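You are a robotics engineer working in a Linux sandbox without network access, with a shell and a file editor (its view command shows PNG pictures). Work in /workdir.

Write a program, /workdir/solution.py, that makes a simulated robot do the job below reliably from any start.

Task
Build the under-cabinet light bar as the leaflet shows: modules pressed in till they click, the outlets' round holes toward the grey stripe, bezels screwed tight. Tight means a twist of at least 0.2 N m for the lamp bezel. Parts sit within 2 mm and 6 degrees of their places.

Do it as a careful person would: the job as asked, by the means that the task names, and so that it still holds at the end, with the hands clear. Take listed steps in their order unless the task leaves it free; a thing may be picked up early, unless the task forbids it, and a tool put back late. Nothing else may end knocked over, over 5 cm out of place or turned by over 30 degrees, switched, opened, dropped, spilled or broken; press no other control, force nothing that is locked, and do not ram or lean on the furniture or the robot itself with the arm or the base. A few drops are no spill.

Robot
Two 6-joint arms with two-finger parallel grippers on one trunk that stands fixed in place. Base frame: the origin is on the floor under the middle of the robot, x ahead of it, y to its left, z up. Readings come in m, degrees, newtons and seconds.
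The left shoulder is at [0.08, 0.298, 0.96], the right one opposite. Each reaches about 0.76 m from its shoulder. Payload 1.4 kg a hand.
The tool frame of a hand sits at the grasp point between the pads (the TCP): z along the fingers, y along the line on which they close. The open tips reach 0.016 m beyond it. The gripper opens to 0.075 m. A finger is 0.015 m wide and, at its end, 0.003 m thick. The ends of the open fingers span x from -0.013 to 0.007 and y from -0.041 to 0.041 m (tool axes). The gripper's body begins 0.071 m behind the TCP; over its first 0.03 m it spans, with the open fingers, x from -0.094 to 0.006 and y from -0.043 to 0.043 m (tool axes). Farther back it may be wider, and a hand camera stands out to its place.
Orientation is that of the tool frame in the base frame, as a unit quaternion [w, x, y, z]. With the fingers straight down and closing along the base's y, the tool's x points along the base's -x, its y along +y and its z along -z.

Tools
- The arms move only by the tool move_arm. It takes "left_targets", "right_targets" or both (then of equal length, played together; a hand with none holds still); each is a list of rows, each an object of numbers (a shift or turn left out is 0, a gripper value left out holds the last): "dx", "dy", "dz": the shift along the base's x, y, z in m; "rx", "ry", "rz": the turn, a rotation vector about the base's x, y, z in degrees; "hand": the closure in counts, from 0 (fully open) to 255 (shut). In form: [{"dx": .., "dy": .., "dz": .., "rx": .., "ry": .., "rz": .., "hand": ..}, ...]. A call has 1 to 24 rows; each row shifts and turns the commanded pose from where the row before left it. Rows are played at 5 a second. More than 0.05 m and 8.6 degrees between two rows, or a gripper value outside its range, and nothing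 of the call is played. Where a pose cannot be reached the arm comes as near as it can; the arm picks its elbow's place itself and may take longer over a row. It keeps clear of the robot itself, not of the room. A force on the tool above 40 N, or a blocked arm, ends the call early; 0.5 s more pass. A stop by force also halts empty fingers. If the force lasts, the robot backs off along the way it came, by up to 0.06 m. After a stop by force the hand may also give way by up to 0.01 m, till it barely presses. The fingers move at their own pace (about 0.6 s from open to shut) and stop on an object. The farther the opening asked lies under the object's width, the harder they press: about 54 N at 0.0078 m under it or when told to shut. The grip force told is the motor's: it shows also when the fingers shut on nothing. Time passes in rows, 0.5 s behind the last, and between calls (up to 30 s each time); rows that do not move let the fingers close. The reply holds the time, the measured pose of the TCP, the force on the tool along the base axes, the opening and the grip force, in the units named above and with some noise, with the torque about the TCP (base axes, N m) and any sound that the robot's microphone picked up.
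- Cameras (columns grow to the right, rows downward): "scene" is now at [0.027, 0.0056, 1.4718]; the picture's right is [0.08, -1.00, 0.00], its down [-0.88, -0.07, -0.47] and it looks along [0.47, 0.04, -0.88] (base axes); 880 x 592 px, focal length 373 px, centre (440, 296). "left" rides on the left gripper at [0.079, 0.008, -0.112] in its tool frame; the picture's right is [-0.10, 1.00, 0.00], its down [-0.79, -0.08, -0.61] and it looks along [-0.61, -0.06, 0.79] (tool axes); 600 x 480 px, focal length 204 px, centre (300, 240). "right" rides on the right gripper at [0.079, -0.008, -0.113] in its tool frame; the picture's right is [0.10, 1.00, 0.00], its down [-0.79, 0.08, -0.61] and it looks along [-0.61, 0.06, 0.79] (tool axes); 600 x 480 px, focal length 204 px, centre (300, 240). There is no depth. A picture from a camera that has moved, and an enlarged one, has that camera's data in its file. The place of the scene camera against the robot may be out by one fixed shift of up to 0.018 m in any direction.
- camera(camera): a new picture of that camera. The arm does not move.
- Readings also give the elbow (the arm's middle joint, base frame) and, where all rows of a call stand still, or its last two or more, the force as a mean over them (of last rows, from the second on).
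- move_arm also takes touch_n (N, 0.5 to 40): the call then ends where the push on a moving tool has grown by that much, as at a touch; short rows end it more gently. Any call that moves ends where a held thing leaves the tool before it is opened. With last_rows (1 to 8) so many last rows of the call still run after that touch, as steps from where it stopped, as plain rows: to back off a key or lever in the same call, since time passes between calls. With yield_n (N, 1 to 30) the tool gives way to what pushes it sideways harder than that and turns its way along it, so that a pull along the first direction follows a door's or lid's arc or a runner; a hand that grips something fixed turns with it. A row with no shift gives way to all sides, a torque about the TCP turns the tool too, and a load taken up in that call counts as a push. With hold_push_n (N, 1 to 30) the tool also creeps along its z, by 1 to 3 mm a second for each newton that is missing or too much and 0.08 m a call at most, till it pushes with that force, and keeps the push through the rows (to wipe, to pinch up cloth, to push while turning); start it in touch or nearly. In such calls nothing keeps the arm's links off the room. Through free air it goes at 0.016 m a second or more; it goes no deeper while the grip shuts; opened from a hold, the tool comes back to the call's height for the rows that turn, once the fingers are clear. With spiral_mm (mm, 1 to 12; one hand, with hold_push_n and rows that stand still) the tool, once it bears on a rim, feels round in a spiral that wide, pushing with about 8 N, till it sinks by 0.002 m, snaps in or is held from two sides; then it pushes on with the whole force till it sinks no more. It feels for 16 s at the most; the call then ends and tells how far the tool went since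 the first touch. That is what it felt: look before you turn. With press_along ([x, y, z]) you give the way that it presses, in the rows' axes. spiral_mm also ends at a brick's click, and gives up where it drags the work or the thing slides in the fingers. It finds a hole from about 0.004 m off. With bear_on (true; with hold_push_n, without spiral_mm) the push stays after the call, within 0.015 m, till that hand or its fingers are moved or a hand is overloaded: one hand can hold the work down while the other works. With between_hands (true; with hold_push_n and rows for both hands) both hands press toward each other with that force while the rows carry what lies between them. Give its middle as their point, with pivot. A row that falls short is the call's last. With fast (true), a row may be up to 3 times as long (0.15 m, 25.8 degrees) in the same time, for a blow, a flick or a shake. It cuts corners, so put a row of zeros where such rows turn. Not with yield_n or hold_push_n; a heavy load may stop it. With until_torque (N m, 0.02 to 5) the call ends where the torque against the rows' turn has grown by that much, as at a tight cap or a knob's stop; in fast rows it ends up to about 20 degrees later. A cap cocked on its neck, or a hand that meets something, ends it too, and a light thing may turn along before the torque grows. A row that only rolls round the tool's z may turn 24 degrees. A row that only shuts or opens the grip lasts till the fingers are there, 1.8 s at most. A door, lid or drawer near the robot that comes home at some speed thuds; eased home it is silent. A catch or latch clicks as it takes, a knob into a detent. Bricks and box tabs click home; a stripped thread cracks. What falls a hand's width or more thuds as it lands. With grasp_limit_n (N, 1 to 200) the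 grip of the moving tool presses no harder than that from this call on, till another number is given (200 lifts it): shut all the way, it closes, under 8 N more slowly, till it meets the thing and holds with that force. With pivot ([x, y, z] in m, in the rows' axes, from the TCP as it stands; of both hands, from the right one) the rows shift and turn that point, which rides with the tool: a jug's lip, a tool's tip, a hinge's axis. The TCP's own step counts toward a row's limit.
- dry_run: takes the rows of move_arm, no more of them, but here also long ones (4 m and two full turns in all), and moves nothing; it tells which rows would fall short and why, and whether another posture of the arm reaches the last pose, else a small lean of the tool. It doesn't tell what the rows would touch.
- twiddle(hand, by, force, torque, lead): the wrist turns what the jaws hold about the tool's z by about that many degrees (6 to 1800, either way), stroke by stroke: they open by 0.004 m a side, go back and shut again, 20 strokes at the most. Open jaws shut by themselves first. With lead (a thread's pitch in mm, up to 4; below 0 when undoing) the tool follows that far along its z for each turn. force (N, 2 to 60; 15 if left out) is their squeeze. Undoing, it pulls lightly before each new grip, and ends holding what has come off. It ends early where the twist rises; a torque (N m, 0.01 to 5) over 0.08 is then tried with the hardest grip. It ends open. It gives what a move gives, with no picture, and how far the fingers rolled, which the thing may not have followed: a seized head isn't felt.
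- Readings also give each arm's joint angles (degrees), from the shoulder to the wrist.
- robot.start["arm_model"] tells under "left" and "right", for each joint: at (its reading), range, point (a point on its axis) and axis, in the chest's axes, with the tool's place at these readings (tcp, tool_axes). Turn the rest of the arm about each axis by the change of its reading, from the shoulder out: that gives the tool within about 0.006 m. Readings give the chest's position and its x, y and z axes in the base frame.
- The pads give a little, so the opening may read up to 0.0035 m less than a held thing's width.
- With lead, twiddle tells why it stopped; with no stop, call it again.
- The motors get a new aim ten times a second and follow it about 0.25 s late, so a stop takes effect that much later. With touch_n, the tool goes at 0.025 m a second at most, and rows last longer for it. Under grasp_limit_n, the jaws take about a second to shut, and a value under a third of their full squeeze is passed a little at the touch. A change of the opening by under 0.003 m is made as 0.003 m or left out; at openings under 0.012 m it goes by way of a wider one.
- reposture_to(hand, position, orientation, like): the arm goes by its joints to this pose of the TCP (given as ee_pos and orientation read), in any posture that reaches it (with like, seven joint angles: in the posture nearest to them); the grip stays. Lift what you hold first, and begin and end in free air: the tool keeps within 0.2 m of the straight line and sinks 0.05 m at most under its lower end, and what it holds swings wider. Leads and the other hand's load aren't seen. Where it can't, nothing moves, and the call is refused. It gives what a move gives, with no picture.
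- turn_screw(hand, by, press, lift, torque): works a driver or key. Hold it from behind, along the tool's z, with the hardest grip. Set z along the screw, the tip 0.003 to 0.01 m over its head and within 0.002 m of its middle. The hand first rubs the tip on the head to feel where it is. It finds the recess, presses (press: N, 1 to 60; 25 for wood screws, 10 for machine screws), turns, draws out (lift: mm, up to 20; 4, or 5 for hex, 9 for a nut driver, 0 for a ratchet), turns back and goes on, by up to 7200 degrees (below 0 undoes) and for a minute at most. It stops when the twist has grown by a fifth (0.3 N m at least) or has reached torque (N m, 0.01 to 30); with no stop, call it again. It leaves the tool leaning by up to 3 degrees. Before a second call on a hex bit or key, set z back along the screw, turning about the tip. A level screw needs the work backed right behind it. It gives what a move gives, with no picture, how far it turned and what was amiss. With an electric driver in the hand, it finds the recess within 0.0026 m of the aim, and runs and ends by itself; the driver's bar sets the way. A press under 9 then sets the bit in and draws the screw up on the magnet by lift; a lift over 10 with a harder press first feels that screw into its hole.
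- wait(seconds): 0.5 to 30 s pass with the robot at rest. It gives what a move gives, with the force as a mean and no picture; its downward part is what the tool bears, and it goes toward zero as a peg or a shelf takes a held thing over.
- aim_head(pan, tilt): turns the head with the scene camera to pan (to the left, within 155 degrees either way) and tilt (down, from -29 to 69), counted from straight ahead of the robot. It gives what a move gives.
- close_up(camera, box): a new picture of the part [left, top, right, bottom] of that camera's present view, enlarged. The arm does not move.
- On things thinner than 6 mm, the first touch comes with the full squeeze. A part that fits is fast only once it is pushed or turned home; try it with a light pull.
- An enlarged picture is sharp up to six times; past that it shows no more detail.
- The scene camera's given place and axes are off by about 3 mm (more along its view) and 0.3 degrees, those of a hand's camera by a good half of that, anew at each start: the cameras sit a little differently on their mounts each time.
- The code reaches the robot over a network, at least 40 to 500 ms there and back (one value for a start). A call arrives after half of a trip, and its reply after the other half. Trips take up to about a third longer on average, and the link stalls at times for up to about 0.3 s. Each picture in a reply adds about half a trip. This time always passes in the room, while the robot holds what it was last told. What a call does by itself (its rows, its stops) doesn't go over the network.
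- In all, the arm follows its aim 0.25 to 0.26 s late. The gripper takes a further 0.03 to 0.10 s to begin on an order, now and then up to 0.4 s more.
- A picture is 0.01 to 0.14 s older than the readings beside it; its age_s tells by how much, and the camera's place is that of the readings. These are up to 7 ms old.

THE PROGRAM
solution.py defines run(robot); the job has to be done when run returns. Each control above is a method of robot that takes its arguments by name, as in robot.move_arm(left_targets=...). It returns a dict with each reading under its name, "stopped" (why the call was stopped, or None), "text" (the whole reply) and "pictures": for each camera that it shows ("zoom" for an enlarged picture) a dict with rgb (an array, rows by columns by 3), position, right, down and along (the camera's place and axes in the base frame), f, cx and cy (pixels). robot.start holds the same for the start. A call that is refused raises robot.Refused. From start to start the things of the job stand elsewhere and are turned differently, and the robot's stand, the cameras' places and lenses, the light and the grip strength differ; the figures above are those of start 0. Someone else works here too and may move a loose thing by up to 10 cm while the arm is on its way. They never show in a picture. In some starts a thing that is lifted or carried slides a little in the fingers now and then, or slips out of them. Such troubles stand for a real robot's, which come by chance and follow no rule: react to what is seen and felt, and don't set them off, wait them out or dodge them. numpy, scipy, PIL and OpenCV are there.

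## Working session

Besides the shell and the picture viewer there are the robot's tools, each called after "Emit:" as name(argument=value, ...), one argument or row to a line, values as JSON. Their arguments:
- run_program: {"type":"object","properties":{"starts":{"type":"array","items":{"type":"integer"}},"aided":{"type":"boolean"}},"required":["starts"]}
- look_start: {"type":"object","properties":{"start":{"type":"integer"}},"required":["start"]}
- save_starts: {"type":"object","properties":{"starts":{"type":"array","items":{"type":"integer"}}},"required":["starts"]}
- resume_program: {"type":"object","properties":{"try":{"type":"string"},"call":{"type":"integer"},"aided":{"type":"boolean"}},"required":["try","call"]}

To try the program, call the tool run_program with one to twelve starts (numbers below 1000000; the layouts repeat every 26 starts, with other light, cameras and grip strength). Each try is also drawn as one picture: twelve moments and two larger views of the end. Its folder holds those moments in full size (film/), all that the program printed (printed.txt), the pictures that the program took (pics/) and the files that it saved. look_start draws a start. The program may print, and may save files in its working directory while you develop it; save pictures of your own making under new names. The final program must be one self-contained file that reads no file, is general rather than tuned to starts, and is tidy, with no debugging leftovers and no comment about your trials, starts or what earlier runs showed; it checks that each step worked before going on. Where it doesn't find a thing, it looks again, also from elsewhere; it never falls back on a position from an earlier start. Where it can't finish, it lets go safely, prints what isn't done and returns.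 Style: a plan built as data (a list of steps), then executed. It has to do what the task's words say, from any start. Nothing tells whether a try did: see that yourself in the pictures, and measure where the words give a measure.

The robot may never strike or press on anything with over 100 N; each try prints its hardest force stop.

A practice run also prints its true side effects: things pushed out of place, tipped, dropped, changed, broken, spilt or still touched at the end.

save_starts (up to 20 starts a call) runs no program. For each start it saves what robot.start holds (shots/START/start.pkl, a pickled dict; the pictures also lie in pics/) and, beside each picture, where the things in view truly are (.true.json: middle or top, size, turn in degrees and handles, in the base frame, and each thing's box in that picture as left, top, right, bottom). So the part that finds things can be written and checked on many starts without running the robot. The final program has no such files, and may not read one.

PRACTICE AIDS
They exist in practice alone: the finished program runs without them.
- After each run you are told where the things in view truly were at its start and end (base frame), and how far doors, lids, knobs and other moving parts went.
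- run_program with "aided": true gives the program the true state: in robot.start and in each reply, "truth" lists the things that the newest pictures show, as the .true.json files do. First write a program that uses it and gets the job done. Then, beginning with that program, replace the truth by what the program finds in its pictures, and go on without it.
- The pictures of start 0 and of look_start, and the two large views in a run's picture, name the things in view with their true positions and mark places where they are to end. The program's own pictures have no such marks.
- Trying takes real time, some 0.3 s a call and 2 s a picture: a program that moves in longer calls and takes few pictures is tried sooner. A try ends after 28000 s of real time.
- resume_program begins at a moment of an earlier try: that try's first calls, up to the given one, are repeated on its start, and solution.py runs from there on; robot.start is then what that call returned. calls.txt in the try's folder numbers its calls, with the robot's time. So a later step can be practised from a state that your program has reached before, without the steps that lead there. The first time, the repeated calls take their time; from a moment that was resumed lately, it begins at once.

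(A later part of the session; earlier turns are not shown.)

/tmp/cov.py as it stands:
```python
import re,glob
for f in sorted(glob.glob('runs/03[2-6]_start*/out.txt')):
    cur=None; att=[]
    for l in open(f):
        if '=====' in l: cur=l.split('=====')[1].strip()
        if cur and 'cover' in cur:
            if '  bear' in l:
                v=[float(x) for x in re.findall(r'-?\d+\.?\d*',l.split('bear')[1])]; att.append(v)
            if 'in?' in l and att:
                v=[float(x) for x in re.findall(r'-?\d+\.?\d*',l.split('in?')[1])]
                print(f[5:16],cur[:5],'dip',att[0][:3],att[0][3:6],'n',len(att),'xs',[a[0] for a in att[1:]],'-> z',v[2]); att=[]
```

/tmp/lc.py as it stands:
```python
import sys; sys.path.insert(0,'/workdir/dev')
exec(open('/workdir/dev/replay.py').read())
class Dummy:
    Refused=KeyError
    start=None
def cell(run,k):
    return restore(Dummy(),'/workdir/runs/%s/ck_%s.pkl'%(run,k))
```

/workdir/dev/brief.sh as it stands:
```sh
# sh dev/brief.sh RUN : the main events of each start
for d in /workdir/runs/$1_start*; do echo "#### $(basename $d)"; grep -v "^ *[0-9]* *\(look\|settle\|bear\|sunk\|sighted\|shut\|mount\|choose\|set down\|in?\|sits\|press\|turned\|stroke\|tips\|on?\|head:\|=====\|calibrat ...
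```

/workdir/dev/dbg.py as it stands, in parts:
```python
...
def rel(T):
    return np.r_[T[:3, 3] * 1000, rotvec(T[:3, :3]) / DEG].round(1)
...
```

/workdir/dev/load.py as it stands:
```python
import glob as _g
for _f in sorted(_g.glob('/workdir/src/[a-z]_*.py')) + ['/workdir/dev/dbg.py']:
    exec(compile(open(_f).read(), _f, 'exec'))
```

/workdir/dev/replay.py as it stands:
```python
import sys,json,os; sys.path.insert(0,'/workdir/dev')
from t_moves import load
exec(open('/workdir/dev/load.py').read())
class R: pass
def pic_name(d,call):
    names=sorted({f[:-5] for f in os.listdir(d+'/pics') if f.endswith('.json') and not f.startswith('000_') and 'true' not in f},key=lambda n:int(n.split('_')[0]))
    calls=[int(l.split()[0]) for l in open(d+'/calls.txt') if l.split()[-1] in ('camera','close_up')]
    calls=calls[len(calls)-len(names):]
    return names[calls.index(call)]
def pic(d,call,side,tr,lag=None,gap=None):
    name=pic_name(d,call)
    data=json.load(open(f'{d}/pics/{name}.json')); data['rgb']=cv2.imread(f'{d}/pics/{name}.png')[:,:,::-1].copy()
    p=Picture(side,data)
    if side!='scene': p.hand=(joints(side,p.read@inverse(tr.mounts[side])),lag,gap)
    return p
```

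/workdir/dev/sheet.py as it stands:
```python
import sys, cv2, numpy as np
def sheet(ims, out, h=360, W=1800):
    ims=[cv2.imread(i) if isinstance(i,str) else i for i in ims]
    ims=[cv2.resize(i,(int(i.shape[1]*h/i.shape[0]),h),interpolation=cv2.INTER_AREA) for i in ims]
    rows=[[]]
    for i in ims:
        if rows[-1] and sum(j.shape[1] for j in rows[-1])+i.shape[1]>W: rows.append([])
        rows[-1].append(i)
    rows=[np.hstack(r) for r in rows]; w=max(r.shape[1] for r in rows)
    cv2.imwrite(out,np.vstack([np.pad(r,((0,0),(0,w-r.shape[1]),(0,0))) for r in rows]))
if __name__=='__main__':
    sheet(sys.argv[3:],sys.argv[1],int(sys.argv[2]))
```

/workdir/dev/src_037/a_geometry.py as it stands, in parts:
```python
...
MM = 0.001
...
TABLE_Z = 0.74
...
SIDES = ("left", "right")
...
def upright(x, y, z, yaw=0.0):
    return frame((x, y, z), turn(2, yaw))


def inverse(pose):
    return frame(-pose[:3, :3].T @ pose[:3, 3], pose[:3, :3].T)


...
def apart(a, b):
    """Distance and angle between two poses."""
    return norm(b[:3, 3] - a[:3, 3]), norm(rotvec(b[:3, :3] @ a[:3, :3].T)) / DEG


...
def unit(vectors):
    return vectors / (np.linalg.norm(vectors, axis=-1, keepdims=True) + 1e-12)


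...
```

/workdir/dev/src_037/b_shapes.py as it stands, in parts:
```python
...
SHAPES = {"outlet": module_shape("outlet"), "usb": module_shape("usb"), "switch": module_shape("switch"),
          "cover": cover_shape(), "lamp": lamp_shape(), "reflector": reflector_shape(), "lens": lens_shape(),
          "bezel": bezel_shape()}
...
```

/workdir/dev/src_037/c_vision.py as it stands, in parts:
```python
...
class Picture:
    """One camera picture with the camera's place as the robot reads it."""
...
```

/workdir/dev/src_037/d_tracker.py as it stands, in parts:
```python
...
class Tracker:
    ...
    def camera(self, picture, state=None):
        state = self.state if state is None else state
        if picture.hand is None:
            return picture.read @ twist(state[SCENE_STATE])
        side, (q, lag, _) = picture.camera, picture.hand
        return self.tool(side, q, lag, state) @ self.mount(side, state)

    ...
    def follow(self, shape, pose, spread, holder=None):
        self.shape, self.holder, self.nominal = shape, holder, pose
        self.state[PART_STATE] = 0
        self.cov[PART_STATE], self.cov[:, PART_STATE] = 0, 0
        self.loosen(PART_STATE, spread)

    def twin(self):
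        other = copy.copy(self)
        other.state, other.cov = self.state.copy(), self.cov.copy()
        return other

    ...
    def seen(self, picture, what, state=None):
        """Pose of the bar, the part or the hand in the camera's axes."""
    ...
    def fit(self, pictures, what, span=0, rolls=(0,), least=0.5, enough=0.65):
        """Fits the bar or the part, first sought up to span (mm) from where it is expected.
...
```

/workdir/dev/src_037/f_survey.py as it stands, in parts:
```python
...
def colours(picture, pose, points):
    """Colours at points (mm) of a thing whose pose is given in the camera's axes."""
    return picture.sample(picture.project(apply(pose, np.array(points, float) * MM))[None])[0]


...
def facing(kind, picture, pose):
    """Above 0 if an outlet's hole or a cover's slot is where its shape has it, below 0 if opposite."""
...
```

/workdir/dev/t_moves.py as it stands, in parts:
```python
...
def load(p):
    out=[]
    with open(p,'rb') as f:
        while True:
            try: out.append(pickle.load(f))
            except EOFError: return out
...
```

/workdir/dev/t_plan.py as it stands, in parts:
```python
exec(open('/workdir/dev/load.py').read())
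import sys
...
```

```bash
cd /workdir; sh dev/brief.sh 037 170 | grep -v "stray?\|examine\| far \|line up\|pinched"; python dev/stats.py 037
```

```text
#### 037_start26
  30 survey 18 cover(666,-218) cover(321,382) outlet(569,-189) outlet(434,-148)? usb(303,-4) switch(651,-34) lamp(447,109) lamp(643,228) lamp(431,437) reflector(424,-75) 
 214   ** stopped in row 9 (right hand): the held thing left the tool; the commanded pose is now the measured one
second outlet: the right arm was stopped: stopped in row 9 (right hand): the held thing left the tool; the commanded pose is now the measured one
 215 LOST outlet [ 508.2 -164.9  811.9   -6.5    0.5  -72.6]
 225 survey 15 usb(301,-3) switch(649,-34) lamp(642,228) lamp(446,111) lamp(430,437) reflector(422,-75) reflector(642,437) reflector(547,394) lens(233,-4) lens(401,7) len
 225 survey 1 outlet(471,-180)! usb(301,-3) switch(649,-34) lamp(642,228) lamp(446,111) lamp(430,437) reflector(422,-75) reflector(642,437) reflector(547,394) lens(233,-4
 250   turn cost 0.1
1158 FINISHED
0:44@30 1:155@84 2:288@153 3:370@198 t1:406@214 4:670@340 5:738@380 6:823@428 7:892@469 8:952@507 9:1034@553 10:1101@592 11:1194@646 12:1257@683 13:1353@734 14:1441@782 15:1527@830 16:1767@937 17:2004@1042 18:2246@1152 
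#### 037_start28
  30 survey 18 cover(614,311) cover(351,-301) outlet(413,-32) outlet(636,-196) usb(729,-269) switch(394,-207) lamp(443,255) lamp(484,328) lamp(300,293) reflector(636,-105
left end cover: the cover doesn't go into its seat
 217 survey 18 cover(352,-301) cover(302,-107)? outlet(414,-32) outlet(637,-196) usb(729,-270) switch(396,-207) lamp(485,328) lamp(444,255) lamp(302,293) reflector(636,-1
 545 gather bezel [632.1  12.5] 0.6906563718638021 4.1110327355832625
right reflector: the housing isn't where it was
 821 survey 6 lens(339,116) lens(523,-298) lens(686,-343) bezel(405,-9) bezel(304,27) bezel(644,150)
1585 FINISHED
0:37@30 t1:260@196 1:406@285 2:454@319 3:513@361 4:641@448 5:732@507 6:784@545 7:879@608 8:925@644 9:1005@694 10:1053@730 11:1094@765 t2:1159@809 12:1192@826 13:1265@876 14:1387@954 15:1525@1043 16:1725@1148 17:1922@1259 18:2365@1579 
#### 037_start29
  30 survey 18 cover(423,151) cover(668,-106) outlet(621,201) outlet(451,-242) usb(743,-153) switch(591,-209) lamp(405,259) lamp(549,444) lamp(357,444) reflector(282,-68)
USB module: the fingers didn't get hold of the usb
 314 survey 14 usb(760,-172)! switch(592,-209) lamp(403,260) lamp(548,444) lamp(357,444) reflector(282,-67) reflector(274,-155) reflector(322,196) lens(379,-8) lens(412,-
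USB module: the right hand doesn't come to rest where it should
 354 survey 14 usb(760,-172) switch(592,-209) lamp(403,260) lamp(548,444) lamp(357,444) reflector(282,-68) reflector(274,-156) reflector(322,196) lens(379,-9) lens(412,-1
 366   ANY SPOT
USB module: the left hand doesn't come to rest where it should
 428 survey 13 usb on its side(396,137) switch(592,-210) lamp(357,444) lamp(403,260) lamp(548,443) reflector(274,-156) reflector(282,-68) reflector(323,196) lens(379,-9) 
USB module: the left hand doesn't come to rest where it should
 456 survey 13 usb on its side(395,138) switch(592,-210) lamp(403,260) lamp(357,444) lamp(548,443) reflector(274,-156) reflector(282,-68) reflector(323,196) lens(379,-9) 
 470   turn cost 2.2
 547   ** stopped in row 6 (right hand): the held thing left the tool; the commanded pose is now the measured one
switch: the right arm was stopped: stopped in row 6 (right hand): the held thing left the tool; the commanded pose is now the measured one
 548 LOST switch [565.3 -96.3 820.4  -1.5   5.3   7.3]
 558 survey 13 switch(580,-130)! lamp(403,259) lamp(549,444) lamp(365,443) reflector(281,-67) reflector(274,-155) reflector(323,196) lens(379,-8) lens(412,-104) lens(509,
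 742   ** stopped in row 4 (left hand): the arm was blocked; the commanded pose is now the measured one
1352 FINISHED
0:35@30 1:154@118 2:214@163 3:299@222 4:390@286 t1:421@300 t2:486@341 t3:624@415 t4:669@443 5:806@527 t5:840@547 6:965@631 7:1016@670 8:1064@709 9:1132@762 10:1171@795 11:1214@829 12:1261@864 13:1334@914 14:1406@966 15:1484@1022 16:1686@1130 17:1893@1239 18:2094@1346 
#### 037_start33
  30 survey 18 cover(465,-379) cover(712,305) outlet(708,-303) outlet(475,-37) usb(696,-89) switch(512,-297) lamp(334,61) lamp(376,-14) lamp(550,252) reflector(436,-106) 
 277   ** stopped in row 4 (left hand): the arm was blocked; the commanded pose is now the measured one
 402 gather bezel [697.3 -12.8] 1005.5006942309761 1005.5080651870524
 402 drag right 0.8 [706.9  -8.4 789.5 -85.   84.6   3. ] [-18.2  -8.2  -0. ]
 411   touch [ 1.1  0.5 -1.5]
 412   drawn [-23.   -7.2 -10.4]
 425 survey 12 lamp(334,61) lamp(375,-15) lamp(549,253) reflector(436,-107) reflector(435,194) reflector(484,87) lens(375,-257) lens(360,-130) lens(509,-150) bezel(336,22
 425 gather bezel [683.7 -16.8] 1.8299195139439774 21.272343456480584
 433 gather bezel [683.8 -16.2] 1.8622160629284155 21.297350820913692
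1216 FINISHED
0:37@30 1:167@108 2:260@167 3:317@207 4:460@299 5:569@368 6:613@402 7:770@495 8:832@538 9:882@575 10:932@611 11:985@648 12:1027@681 13:1104@730 14:1178@780 15:1246@829 16:1459@942 17:1687@1067 18:1952@1211 
## 037_start26
lcov:TTis(0.1 1.3 0.9 0) rcov:TTis(0.7 0.4 2.9 4)s fout:Tis(-0.4 0.1 1.3 2) sout:T sout:TTTis Umod:Tis sswi:Tiis llam:Tis mlam:Tis rlam:Tis lref:Tis mref:TTis rref:Tis llen:Tis mlen:Tis rlen:Tis lbez:Ti!1079!1087s(-0.7 -0.6 1.3 0) mbez:Ti!1065!1069s rbez:Ti!1072!1076s
## 037_start28
lcov:TTiiiiiii lcov:TTiis(-0.3 1.5 0.3 0) rcov:Tis fout:Tis sout:TTTis(0.1 0.1 2.0 2) Umod:TTis(0.0 -0.4 1.6 1) sswi:Tis llam:TTis mlam:Tis rlam:Tis lref:Tis mref:Tis rref:Ti rref:s llen:Tis mlen:Tissss rlen:Tissssss lbez:Ti!1069!1072s mbez:Ti!1070!1075s rbez:Ti!1057!1068s
## 037_start29
lcov:TTiiis rcov:Tis fout:TTis sout:TTis Umod:T Umod: Umod:T Umod: Umod:TTis sswi:T sswi:TTis llam:Tis mlam:Tis rlam:Tis(0.0 0.1 1.9 0)p lref:Tis mref:Tis rref:Tis llen:Tis(-0.6 -0.4 1.2 0) mlen:Tis rlen:Tis lbez:Ti!1069!1074s(-0.6 -0.8 1.3 0) mbez:Ti!1088!1092s(0.7 -2.0 0.7 0)s rbez:Ti!1069!1084s
## 037_start33
lcov:TTiis(-0.2 1.6 0.7 4) rcov:TTis fout:Tis sout:TTiis(-0.7 -0.2 1.2 1)p Umod:TTis sswi:Tis llam:TTis mlam:Tis rlam:Tis lref:Tis mref:Tis rref:Tis llen:Tis mlen:Tis rlen:Tis lbez:Ti!1073!1076s mbez:Ti!1083!1095s rbez:TTi!1082!1093s
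part 654 [0.69, 0.78, 0.84] 0.45 33:311 Umod; 0.46 28:941 mlen; 0.47 28:1039 rlen; 0.48 28:1010 rlen; 0.49 28:1005 rlen; 0.50 26:598 mref; 0.51 28:928 mlen; 0.56 28:937 mlen; 0.58 28:1034 rlen; 0.58 29:570 sswi;
bar 406 [0.62, 0.79, 0.85] 0.00 26:91 rcov; 0.00 28:293 rcov; 0.00 28:34 lcov; 0.00 28:42 lcov; 0.00 28:455 Umod; 0.00 28:46 lcov; 0.00 28:960 rlen; 0.00 29:321 Umod; 0.00 29:325 Umod; 0.00 29:359 Umod;
```

View /workdir/runs/037_start28/film.png

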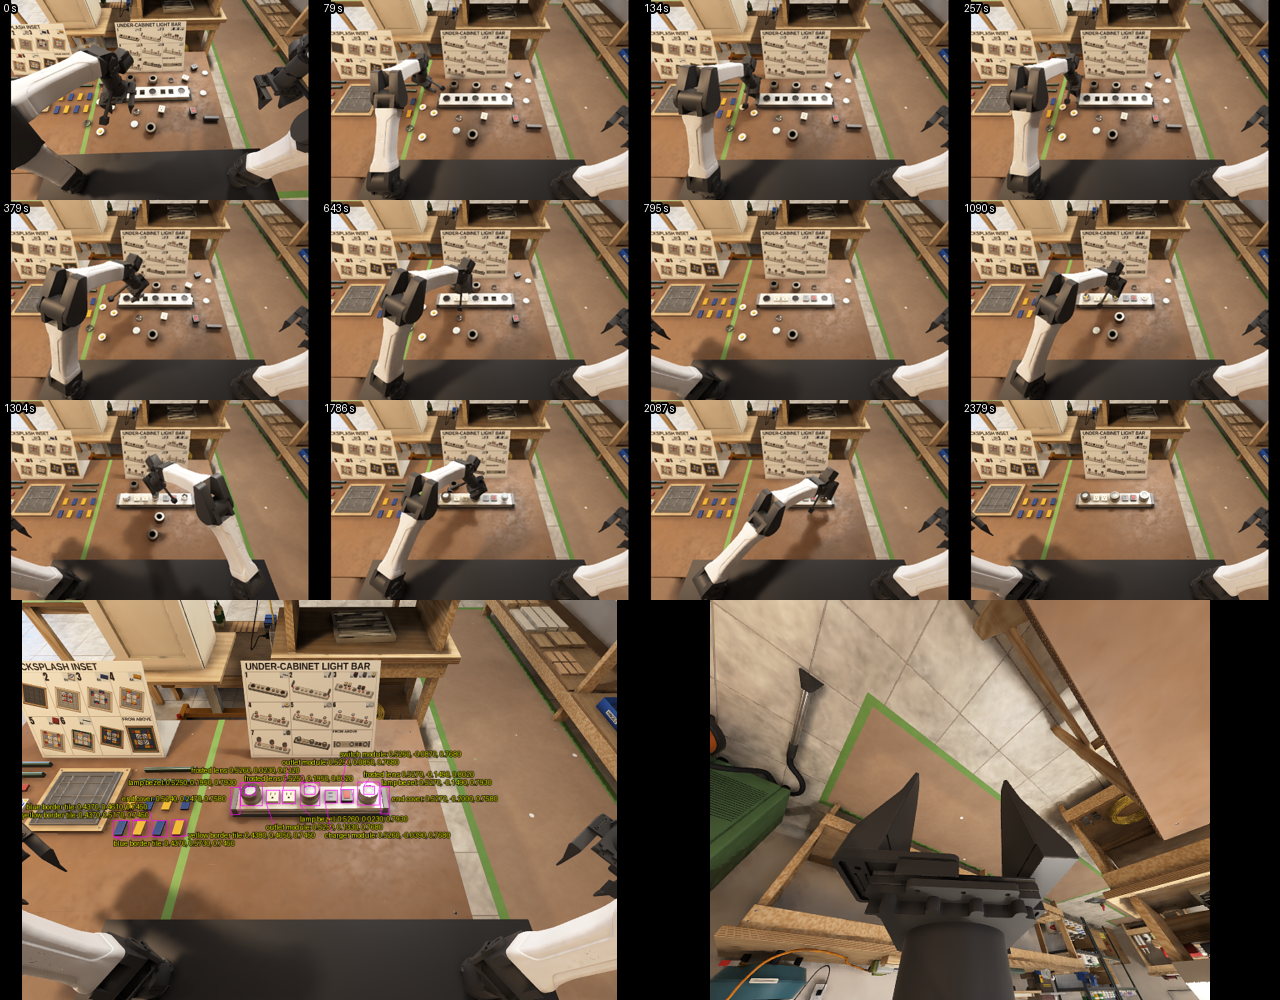

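```bash
cd /workdir; sed -i "s|runs/03\[2-6\]_start|runs/037_start|" /tmp/cov.py; python /tmp/cov.py; sed -n '/===== left end cover/,/doesn.t go/p' runs/037_start28/out.txt | cut -c1-170 | head -120
```

```text
037_start26 left  dip [-10.7, -0.8, 22.8] [-0.4, -6.3, -0.1] n 5 xs [-4.9, -3.7, 0.3, -2.4] -> z 11.0
037_start26 right dip [-11.2, 1.2, 21.2] [0.4, -6.2, 0.3] n 6 xs [-3.9, -1.9, 0.8, 1.0, -0.1] -> z 10.8
037_start28 left  dip [-9.8, -0.7, 26.0] [-0.6, -6.8, -0.2] n 7 xs [-9.1, -8.7, -7.9, -7.2, -0.3, -0.4] -> z 25.0
037_start28 left  dip [-9.4, -1.2, 25.7] [-0.2, -6.7, -0.4] n 7 xs [-3.7, -3.4, -2.9, -1.8, 13.5, 13.2] -> z 25.8
037_start28 left  dip [-10.6, -1.4, 25.8] [-0.3, -6.7, -0.3] n 7 xs [-9.4, -9.0, -8.6, -8.2, 5.2, 4.1] -> z 25.6
037_start28 left  dip [-11.4, -1.0, 25.4] [-0.2, -6.6, -0.2] n 7 xs [-10.2, -9.8, -3.9, 0.1, 0.8, 2.4] -> z 25.3
037_start28 left  dip [-7.3, -1.5, 26.0] [-0.5, -6.6, -0.1] n 6 xs [-6.3, -2.3, -1.7, 8.1, 7.8] -> z 25.8
037_start28 left  dip [-11.8, -1.4, 25.1] [-0.4, -6.5, -0.4] n 5 xs [-7.4, -5.1, 4.5, 4.1] -> z 25.5
037_start28 left  dip [-8.8, -0.9, 27.9] [-0.6, -7.0, -0.1] n 3 xs [-5.3, -1.3] -> z 24.3
037_start28 right dip [-8.2, 1.2, 22.8] [0.2, -6.4, 0.5] n 3 xs [-1.4, -1.9] -> z 13.5
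037_start29 left  dip [-7.9, -1.6, 26.6] [-0.2, -6.7, -0.6] n 4 xs [-0.2, 4.0, 4.1] -> z 29.3
037_start29 left  dip [-8.3, -0.7, 26.4] [-0.4, -6.7, -0.2] n 4 xs [-0.4, 4.7, 5.6] -> z 29.1
037_start29 left  dip [-13.0, -1.0, 22.8] [-0.3, -6.5, 0.3] n 5 xs [-4.1, -3.7, 0.1, -2.7] -> z 12.0
037_start29 right dip [-11.3, 1.4, 21.4] [-0.1, -6.3, 0.3] n 7 xs [-5.0, -4.1, -2.9, -1.4, -0.5, -1.9] -> z 12.0
037_start33 left  dip [-8.2, -2.0, 26.6] [-0.2, -6.8, -0.4] n 5 xs [1.1, 2.2, 5.5, 5.6] -> z 29.4
037_start33 left  dip [-11.4, -1.6, 20.9] [-0.4, -6.0, -0.3] n 5 xs [-1.2, -0.3, 0.2, 0.3] -> z 14.5
037_start33 right dip [-9.2, 2.0, 22.6] [0.2, -6.5, 0.1] n 4 xs [-1.4, 1.2, 1.0] -> z 11.1
  30 ===== left end cover
  30 choose cover [614.7 311.6  90. ] left [  9.6  75.  337.5  21.   -7. ]
  34   look 0.74 [-0.7 -3.4  0.   0.   0.  -0.2] bar 0.00 [527.9  15.6  -0.5]
  34   sighted cover [-0.7 -3.4  0.   0.   0.  -0.2] facing -1.00
  34 choose cover [618.1 310.9  89.8] left [  9.8  75.  337.5  24.   -7. ]
  38   look 0.72 [ 1.3  1.8 -0.1  0.   0.  -0.5] bar 0.86 [528.9  16.6  -0.6]
  38   sighted cover [ 1.3  1.8 -0.1  0.   0.  -0.5] facing -0.25
  42   look 0.90 [1.  1.4 0.  0.  0.  0.3] bar 0.00 [529.1  16.4  -0.6]
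  42   sighted cover [1.  1.4 0.  0.  0.  0.3] facing 0.12
  42 choose cover [617.7 311.2 -90.4] left [  9.7  75.  157.5  24.   -7. ]
  46   look 0.84 [-0.8  0.6  0.   0.   0.   0.1] bar 0.00 [529.2  16.2  -0.6]
  46   sighted cover [-0.8  0.6  0.   0.   0.   0.1] facing 0.32
  46   settle [-1.7 -0.2 18.1]
  47   settle [-1.9  2.6 -0.7]
  48   settle [-1.4  2.2 -2.8]
  50   look 0.89 [-0.5  0.7  0.   0.   0.   0.2]
  50   settle [ 2.5 -1.5  1.3]
  52   shut 14.7
  54   look 0.80 [-0.3 -0.5  0.5  0.1 -1.1  0.2]
  54   mount cost 1015.5 of 8.6 held [-1.3 -0.5  2.7 -0.  -0.   0.2]
  58   look 0.93 [ 0.1 -0.4  0.9  0.4 -1.4  0.1]
  62   set down [-1.  -2.3  0.4 -0.3  0.3  0.1]
  63 choose cover [ 356.1  213.7 -109.9] left [ 0.9 36.   0.   9.   0. ]
  69   look 0.76 [ 1.6  0.2 -0.   0.   0.   0.3] bar 0.92 [529.1  16.   -0.6]
  69   sighted cover [ 1.6  0.2 -0.   0.   0.   0.3] facing 0.00
  69   settle [-3.2 -1.6 15. ]
  70   settle [-1.   1.6 -0.3]
  72   look 0.77 [ 1.6  0.1 -0.   0.   0.   0.3]
  72   settle [ 0.1  0.6 -0.4]
  73   shut 14.8
  75   look 0.82 [ 0.7  0.4 -0.  -0.3 -0.1 -0.3]
  75   mount cost 0.0 of 11.1 held [ 0.4 -0.6  1.  -0.3  0.2 -0.3]
  81   look 0.77 [0.5 0.5 0.3 0.2 0.1 0. ] bar 0.85 [529.4  16.   -0.6]
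  82   settle [0.8 0.  2.8]
  83   settle [0.1 0.3 0.4]
  85   bear [-9.8 -0.7 26.  -0.6 -6.8 -0.2] [-0.  -1.8 -3. ]
  86   bear [-9.1 -0.8 25.9 -0.5 -6.3 -0.3] [ 1.6 -1.8 -3. ]
  87   bear [-8.7 -0.8 26.  -0.4 -6.1 -0.3] [ 2.3 -1.8 -3. ]
  88   bear [-7.9 -0.8 26.  -0.4 -6.2 -0.3] [ 3.  -1.8 -3. ]
  89   bear [-7.2 -0.6 26.1 -0.4 -6.2 -0.3] [ 3.7 -1.8 -3. ]
  90   bear [-0.3 -1.  27.3 -0.4 -7.6 -0.2] [ 4.4 -1.8 -3. ]
  91   bear [-0.4 -0.7 25.   0.5 -1.1 -0.3] [ 1.2 -1.8 -3. ]
  92   sunk [-0.7  1.5 25.   0.7 -0.6 -0.2] 0.0
  95   look 0.77 [0.4 0.6 0.2 0.5 0.3 0. ] bar 0.82 [529.3  16.7  -0.7]
  95   in? [-1.1  0.6 25.   1.  -0.3 -0.1]
  96   sunk [-1.6 -0.1 24.1  0.1 -0.5  0. ] 2.5
  97   sunk [-1.4 -0.1 23.9 -0.1 -0.4 -0.1] 2.5
 100   look 0.78 [ 0.1  0.7  0.3  0.7  1.  -0. ] bar 0.83 [528.8  16.4  -0.8]
 100   in? [-1.1  0.5 24.9 -0.   0.2  0.2]
 104   look 0.81 [ 0.1  0.6  0.4  0.5  1.2 -0. ] bar 0.86 [529.5  15.7  -0.6]
 105   settle [1.5 1.4 6.6]
 106   settle [-0.2 -0.2  0.5]
 108   bear [-9.4 -1.2 25.7 -0.2 -6.7 -0.4] [-0.  -1.8 -3. ]
 109   bear [-3.7 -1.6 26.   0.1 -6.4 -0.3] [ 1.6 -1.8 -3. ]
 110   bear [-3.4 -1.6 26.2  0.1 -6.5 -0.3] [ 2.3 -1.8 -3. ]
 111   bear [-2.9 -1.3 26.   0.1 -6.5 -0.3] [ 3.  -1.8 -3. ]
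 112   bear [-1.8 -1.3 26.4  0.1 -6.8 -0.2] [ 3.7 -1.9 -3. ]
 113   bear [13.5 -1.6 30.2  0.2 -9.8 -0.4] [ 4.4 -1.9 -3. ]
 114   bear [13.2 -1.3 26.   0.9 -3.2 -0.4] [-0.  -1.8 -3. ]
 115   sunk [13.   0.9 25.5  1.  -2.6 -0.2] 0.0
 118   look 0.80 [ 0.   0.7  0.4  0.7  1.2 -0. ] bar 0.82 [529.1  16.6  -0.6]
 118   in? [13.9  0.2 25.8  1.4 -2.7 -0.3]
 124   look 0.75 [-0.1  0.7  0.5  0.6  1.3 -0.1] bar 0.84 [529.3  15.6  -0.6]
 125   settle [-1.4  1.7  1.2]
 127   bear [-10.6  -1.4  25.8  -0.3  -6.7  -0.3] [-0.  -1.8 -3. ]
 128   bear [-9.4 -1.5 25.9 -0.1 -6.2 -0.5] [ 1.6 -1.8 -3. ]
 129   bear [-9.  -1.5 26.  -0.1 -6.1 -0.5] [ 2.3 -1.8 -3. ]
 130   bear [-8.6 -1.4 25.9 -0.1 -6.2 -0.5] [ 3.  -1.8 -3. ]
 131   bear [-8.2 -1.4 26.  -0.1 -6.3 -0.3] [ 3.7 -1.8 -3. ]
 132   bear [ 5.2 -1.6 28.7  0.  -8.9 -0.4] [ 4.4 -1.8 -3. ]
 133   bear [ 4.1 -1.3 25.8  0.7 -2.2 -0.3] [-0.  -1.8 -3. ]
 134   sunk [ 4.3  1.1 25.3  1.  -1.7 -0.2] 0.0
 137   look 0.79 [-0.1  0.8  0.6  0.8  1.4 -0.1] bar 0.83 [529.2  16.1  -0.7]
 137   in? [ 4.3  0.7 25.6  1.5 -1.6  0. ]
 143   look 0.83 [-0.2  0.8  0.7  0.7  1.5 -0.1] bar 0.86 [529.8  15.7  -0.5]
 144   settle [0.2 1.3 2.5]
 145   settle [-0.4  1.1 -1.8]
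 147   bear [-11.4  -1.   25.4  -0.2  -6.6  -0.2] [-0.  -1.8 -3. ]
 148   bear [-10.2  -1.   25.3  -0.   -5.4  -0. ] [ 1.6 -1.8 -3. ]
 149   bear [-9.8 -1.4 25.4 -0.2 -5.4 -0.2] [ 2.3 -1.8 -3. ]
 150   bear [-3.9 -1.5 26.2 -0.1 -6.5 -0.3] [ 3.  -1.8 -3. ]
 151   bear [ 0.1 -1.4 26.9 -0.1 -7.4 -0.3] [ 3.7 -1.8 -3. ]
 152   bear [ 0.8 -1.7 27.2 -0.1 -7.4 -0.4] [ 4.4 -1.9 -3. ]
 153   bear [ 2.4 -1.5 25.1  0.7 -1.3 -0.4] [-0.  -1.8 -3. ]
 154   sunk [ 2.7  1.6 24.4  0.9 -0.6 -0.1] 0.0
 157   look 0.82 [-0.1  0.9  0.6  0.8  1.5 -0.1] bar 0.82 [529.8  17.1  -0.6]
 157   in? [ 3.1 -0.  25.3  1.3 -0.8 -0.2]
 161   look 0.83 [-0.2  0.9  0.8  0.8  1.7 -0.1] bar 0.80 [529.4  15.5  -0.6]
 162   settle [1.2 1.  2.6]
 163   settle [-0.3  0.9 -0.2]
 165   bear [-7.3 -1.5 26.  -0.5 -6.6 -0.1] [-0.  -1.8 -3. ]
 166   bear [-6.3 -1.7 25.9 -0.2 -5.7 -0.2] [ 1.6 -1.8 -3. ]
 167   bear [-2.3 -1.6 26.4 -0.2 -6.1 -0.1] [ 2.3 -1.8 -3. ]
 168   bear [-1.7 -1.6 26.5 -0.2 -6.2 -0.2] [ 3.  -1.8 -3. ]
 169   bear [ 8.1 -1.6 28.7 -0.2 -8.2 -0.3] [ 3.7 -1.8 -3. ]
 170   bear [ 7.8 -1.6 25.3  0.6 -1.6 -0.3] [-0.  -1.8 -3. ]
 171   sunk [ 7.9  0.2 24.8  0.8 -1.4 -0.1] 0.0
 174   look 0.83 [-0.2  1.   0.6  0.9  1.7 -0.1] bar 0.82 [529.1  15.6  -0.7]
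 174   in? [ 8.3  0.4 25.8  1.1 -1.6 -0.2]
 180   look 0.83 [-0.1  0.8  0.6  0.2  1.6 -0.4] bar 0.85 [529.6  15.6  -0.5]
 181   settle [-3.6  2.3 -2. ]
 183   settle [2.8 1.5 4.3]
 184   settle [2.5 0.5 2.5]
 185   settle [-0.3  0.3 -0.2]
 187   bear [-11.8  -1.4  25.1  -0.4  -6.5  -0.4] [-0.  -1.8 -3. ]
 188   bear [-7.4 -1.5 25.2 -0.2 -6.3 -0.2] [ 1.6 -1.8 -3. ]
 189   bear [-5.1 -1.7 25.6 -0.2 -6.5 -0.3] [ 2.3 -1.8 -3. ]
 190   bear [ 4.5 -1.6 27.5 -0.1 -8.2 -0.1] [ 3.  -1.8 -3. ]
 191   bear [ 4.1 -1.4 24.3  0.9 -1.3 -0.3] [-0.  -1.8 -3. ]
 192   sunk [ 4.1  0.8 24.2  1.  -0.8 -0.2] 0.0
 195   look 0.81 [-0.3  1.   0.7  0.9  1.7 -0.1] bar 0.82 [529.6  16.8  -0.6]
 195   in? [ 4.2  0.9 25.5  2.  -0.8  0.3]
left end cover: the cover doesn't go into its seat
 217 ===== left end cover
 217 choose cover [ 302.5 -107.9  120. ] left [  7.  36. 180.   6.   0.]
 221   far 0.56 0.56 jump 0.6
 221   look 0.82 [-0.2 -2.6  0.1  0.   0.  -1.2] bar 0.56 [527.2  13.7  -0.8]
 221   sighted cover [-0.2 -2.6  0.1  0.   0.  -1.2] facing 0.66
 221 choose cover [ 304.8 -106.7  118.8] left [  7.  36. 180.   6.   0.]
 228   look 0.84 [-0.9  5.1  0.   0.   0.   0.5] bar 0.86 [527.6  13.2  -0.8]
```

```bash
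cd /workdir; ls runs/037_start28/fits | head -30; python dev/sheet.py /tmp/s.png 420 runs/037_start28/fits/00{34,38,42,46}_look.jpg; sed -n '/^ 217 =====/,/CKPT 1 /p' runs/037_start28/out.txt | cut -c1-170 | head -80
```

```text
0030_survey.jpg
0034_look.jpg
0038_look.jpg
0042_look.jpg
0046_look.jpg
0050_look.jpg
0054_look.jpg
0058_look.jpg
0069_look.jpg
0072_look.jpg
0075_look.jpg
0081_look.jpg
0095_look.jpg
0100_look.jpg
0104_look.jpg
0118_look.jpg
0124_look.jpg
0137_look.jpg
0143_look.jpg
0157_look.jpg
0161_look.jpg
0174_look.jpg
0180_look.jpg
0195_look.jpg
0201_look.jpg
0217_survey.jpg
0221_look.jpg
0228_look.jpg
0233_look.jpg
0236_look.jpg
 217 ===== left end cover
 217 choose cover [ 302.5 -107.9  120. ] left [  7.  36. 180.   6.   0.]
 221   far 0.56 0.56 jump 0.6
 221   look 0.82 [-0.2 -2.6  0.1  0.   0.  -1.2] bar 0.56 [527.2  13.7  -0.8]
 221   sighted cover [-0.2 -2.6  0.1  0.   0.  -1.2] facing 0.66
 221 choose cover [ 304.8 -106.7  118.8] left [  7.  36. 180.   6.   0.]
 228   look 0.84 [-0.9  5.1  0.   0.   0.   0.5] bar 0.86 [527.6  13.2  -0.8]
 228   sighted cover [-0.9  5.1  0.   0.   0.   0.5] facing 0.00
 228   settle [ 0.9  5.4 15.9]
 229   settle [2.7 3.5 1.2]
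 230   settle [2.4 3.5 0.2]
 231   settle [2.2 2.2 0.6]
 233   look 0.81 [-0.8  5.1  0.   0.   0.   0.5]
 233   settle [-1.8  2.5 -1. ]
 234   shut 14.8
 236   look 0.84 [ 0.  -1.   0.5 -0.8 -0.2  0.1]
 236   mount cost 1005.1 of 8.0 held [ 1.9 -0.5  1.2  0.8  0.2  0. ]
 241   look 0.86 [ 0.  -0.7  0.6  0.2 -0.2 -0.1]
 245   set down [-1.2 -0.6  0.9 -0.4  0.3  0.1]
 246 choose cover [ 342.5 -100.8 -139.9] left [ 1.5 36.   0.  27.   0. ]
 252   far 0.76 0.77 jump 0.4
 252   look 0.83 [-0.8  2.5  0.   0.   0.   0.2] bar 0.76 [527.7  13.2  -0.8]
 252   sighted cover [-0.8  2.5  0.   0.   0.   0.2] facing 0.00
 252   settle [-1.6  0.1 15.9]
 253   settle [-1.7  3.1  1.1]
 254   settle [-0.9  0.1 -2.6]
 256   look 0.77 [-0.7  2.7  0.   0.   0.   0.1]
 256   settle [-1.   1.2 -0.3]
 257   shut 14.8
 259   look 0.75 [ 2.5  0.6 -0.6  0.5 -0.6 -0.3]
 259   mount cost 0.7 of 11.8 held [ 2.4 -0.3 -1.5  0.3  0.4 -0.4]
 265   look 0.77 [ 2.4  0.5 -0.4  0.5 -0.5 -0. ] bar 0.83 [528.3  13.1  -0.8]
 266   settle [-0.2  0.2  1.5]
 268   bear [-8.8 -0.9 27.9 -0.6 -7.  -0.1] [-0.  -1.8 -3. ]
 269   bear [-5.3 -1.  21.8 -0.5 -6.7 -0.1] [ 1.6 -1.8 -3. ]
 270   bear [-1.3 -1.  22.6  0.4 -0.7 -0.1] [-0.  -1.8 -3. ]
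 271   sunk [-1.1  2.1 22.2  0.6 -0.6  0.2] 0.0
 274   look 0.78 [ 1.6  0.6  0.7 -0.4 -0.9  0.3] bar 0.82 [529.2  13.2  -0.7]
 274   in? [-1.6  0.9 24.3 -0.2 -1.2  0.2]
 275   sunk [-2.8  0.2 23.3 -0.1 -0.3  0.1] 2.5
 276   sunk [-3.2  0.6 10.2 -0.1 -0.2  0.1] 2.5
 279   look 0.74 [ 1.8  0.5  0.5 -0.3 -1.1  0.1] bar 0.81 [528.8  13.   -0.6]
 279   in? [-1.   0.7 10.6  0.1 -0.6  0. ]
 285   look 0.82 [-0.3  1.5 -1.7  0.2  0.  -0.1] bar 0.86 [528.5  12.3  -0.6]
 285   sits [-0.3  1.5  0.3  0.2  0.  -0.1]
 285 CKPT 1 t=406
```

View /tmp/s.png

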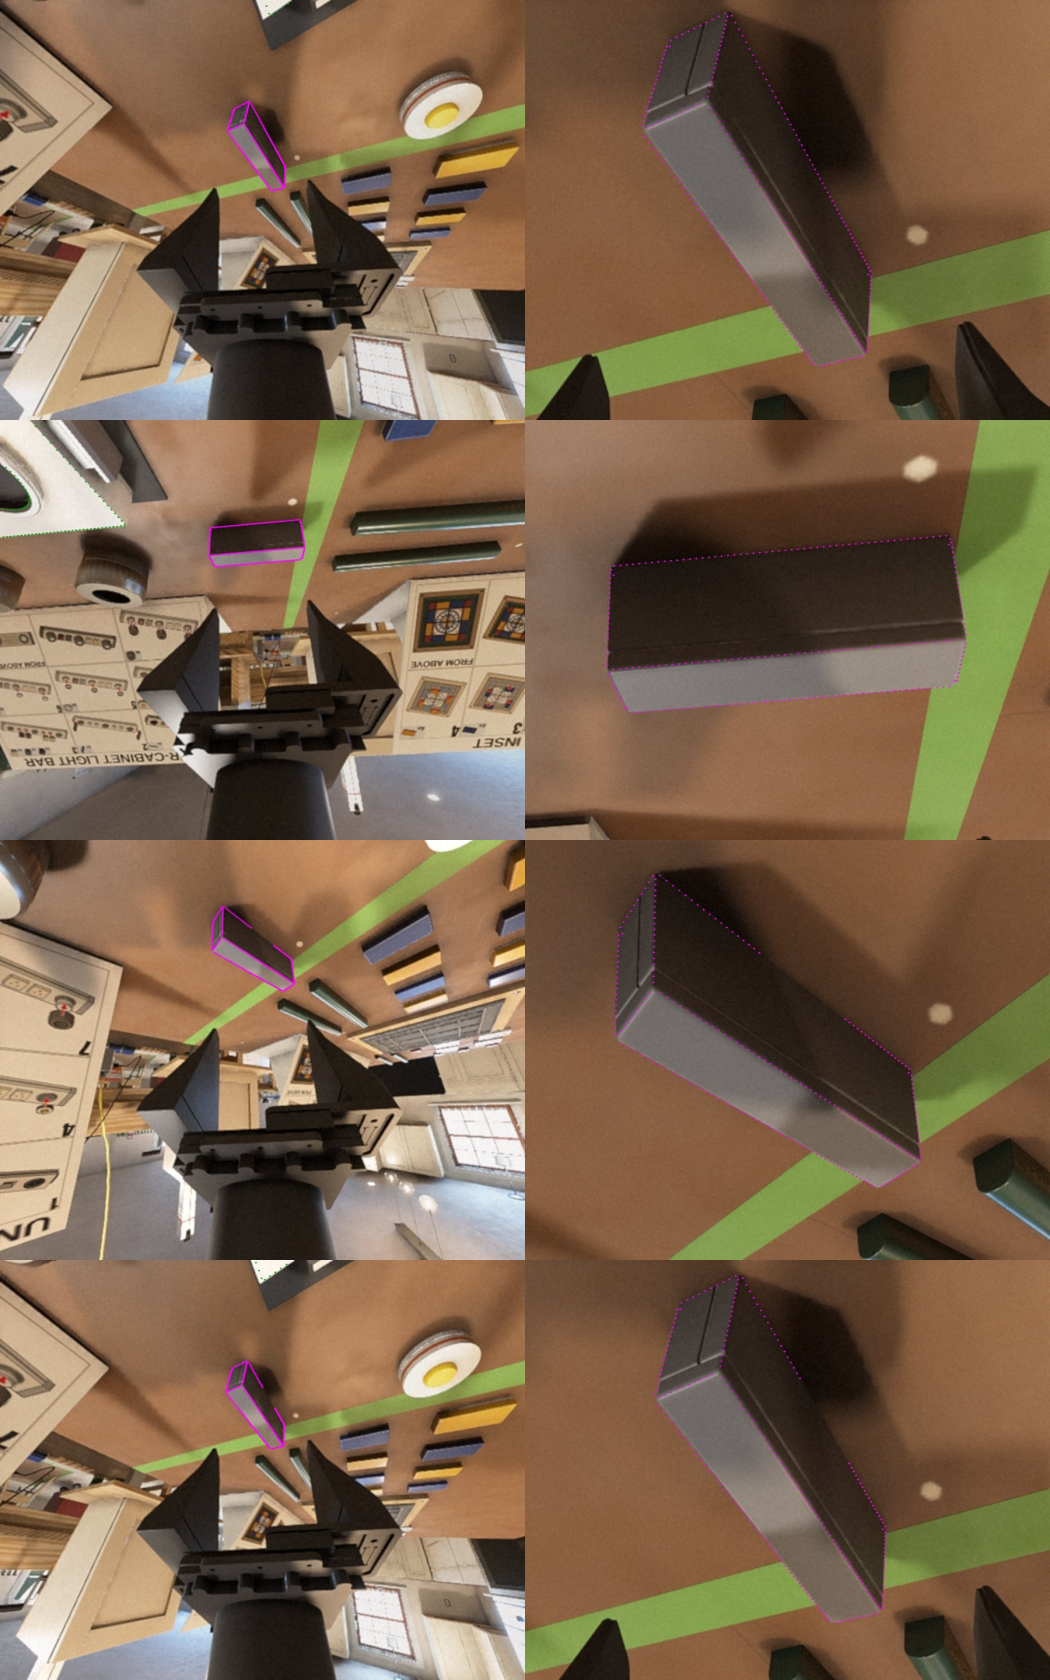

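```bash
cd /workdir; cat > dev/t_cover.py <<'E'
"""collects cover sightings (picture + pose in camera axes, slot direction by truth or by outcome)"""
exec(open('/tmp/lc.py').read())
import re
out=[]
for d in sorted(glob.glob('runs/03[2-7]_start*')):
    run=d.split('/')[1]
    if not os.path.exists(d+'/ck_0.pkl'): continue
    try: c=cell(run,0)
    except Exception as e: print(run,e); continue
    pose=None
    for l in open(d+'/out.txt'):
        if 'first outlet' in l: break
        m=re.match(r' *(\d+) choose cover \[([^\]]*)\] (\w+)',l)
        if m: x,y,yaw=map(float,m[2].split()); pose=upright(x*MM,y*MM,TABLE_Z,yaw); gap=0.05
        m=re.match(r' *(\d+) +sighted cover .* facing (\S+)',l)
        if m and pose is not None:
            call=int(m[1]); name=pic_name(d,call); data=json.load(open(f'{d}/pics/{name}.json'))
            side='left' if data['position'][1]>0 else 'right'
            best=None
            for side in SIDES:
                tr=c.tracker.twin(); p=pic(d,call,side,tr,np.zeros(6),0.075)
                if not np.isfinite(p.hand[0]).all() or apart(tr.camera(p),p.read)[0]>0.06: continue
                tr.follow(SHAPES['cover'],pose,(6,6,.1,0,0,5))
                s=tr.fit([p],'part',14,(-6,-3,0,3,6))
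                if best is None or s>best[0]: best=(s,p,tr.seen(p,'part'))
            if best and best[0]>0.6:
                out.append((run,call,float(m[2]),best[1],best[2],rel(pose)[[0,1,5]]))
            if float(m[2])<-0.3: pass
import pickle
pickle.dump([(r,c,f,dict(rgb=p.rgb,f=p.f,cx=p.centre[0],cy=p.centre[1],position=p.read[:3,3],right=p.read[:3,0],down=p.read[:3,1],along=p.read[:3,2]),s,w) for r,c,f,p,s,w in out],open('/tmp/covers.pkl','wb'))
print(len(out))
E
time python dev/t_cover.py
```

```text
67
real	0m40.189s
user	0m40.935s
sys	0m0.924s
```

```bash
cd /workdir; cat > /tmp/c2.py <<'E'
exec(open('/workdir/dev/load.py').read())
D=pickle.load(open('/tmp/covers.pkl','rb'))
rows=[]
for i,(r,c,f,data,pose,w) in enumerate(D):
    p=Picture('left',data); eye=inverse(pose)[:3,3]-(0,0,15*MM); e=unit(eye)
    ys=np.arange(-7.75,7.76,0.125); zs=np.arange(0,30,0.25); xs=np.arange(-40,40,0.25)
    end=np.array([colours(p,pose,[(math.copysign(40.05,e[0]),y,z) for y in ys]) for z in zs[::-1]])
    side=np.array([colours(p,pose,[(x,math.copysign(7.75,e[1]),z) for x in xs]) for z in zs[::-1]])
    im=np.hstack([end/ (np.median(end)+1)*110,np.zeros((120,4,3)),side/(np.median(side)+1)*110]).clip(0,255).astype(np.uint8)[:,:,::-1].copy()
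    cv2.putText(im,'%d %s:%d e%.2f %.2f f%.1f'%(i,r[1:3]+r[9:],c,e[0],e[1],facing('cover',p,pose)),(130,14),0,0.45,(0,255,255),1)
    rows.append(np.pad(im,((2,2),(2,6),(0,0))))
while len(rows)%4: rows.append(0*rows[0])
g=np.vstack([np.hstack(rows[i:i+4]) for i in range(0,len(rows),4)])
cv2.imwrite('/tmp/s.png',g[:124*9]); cv2.imwrite('/tmp/s2.png',g[124*9:])
E
python /tmp/c2.py
```

```text
(no output)
```

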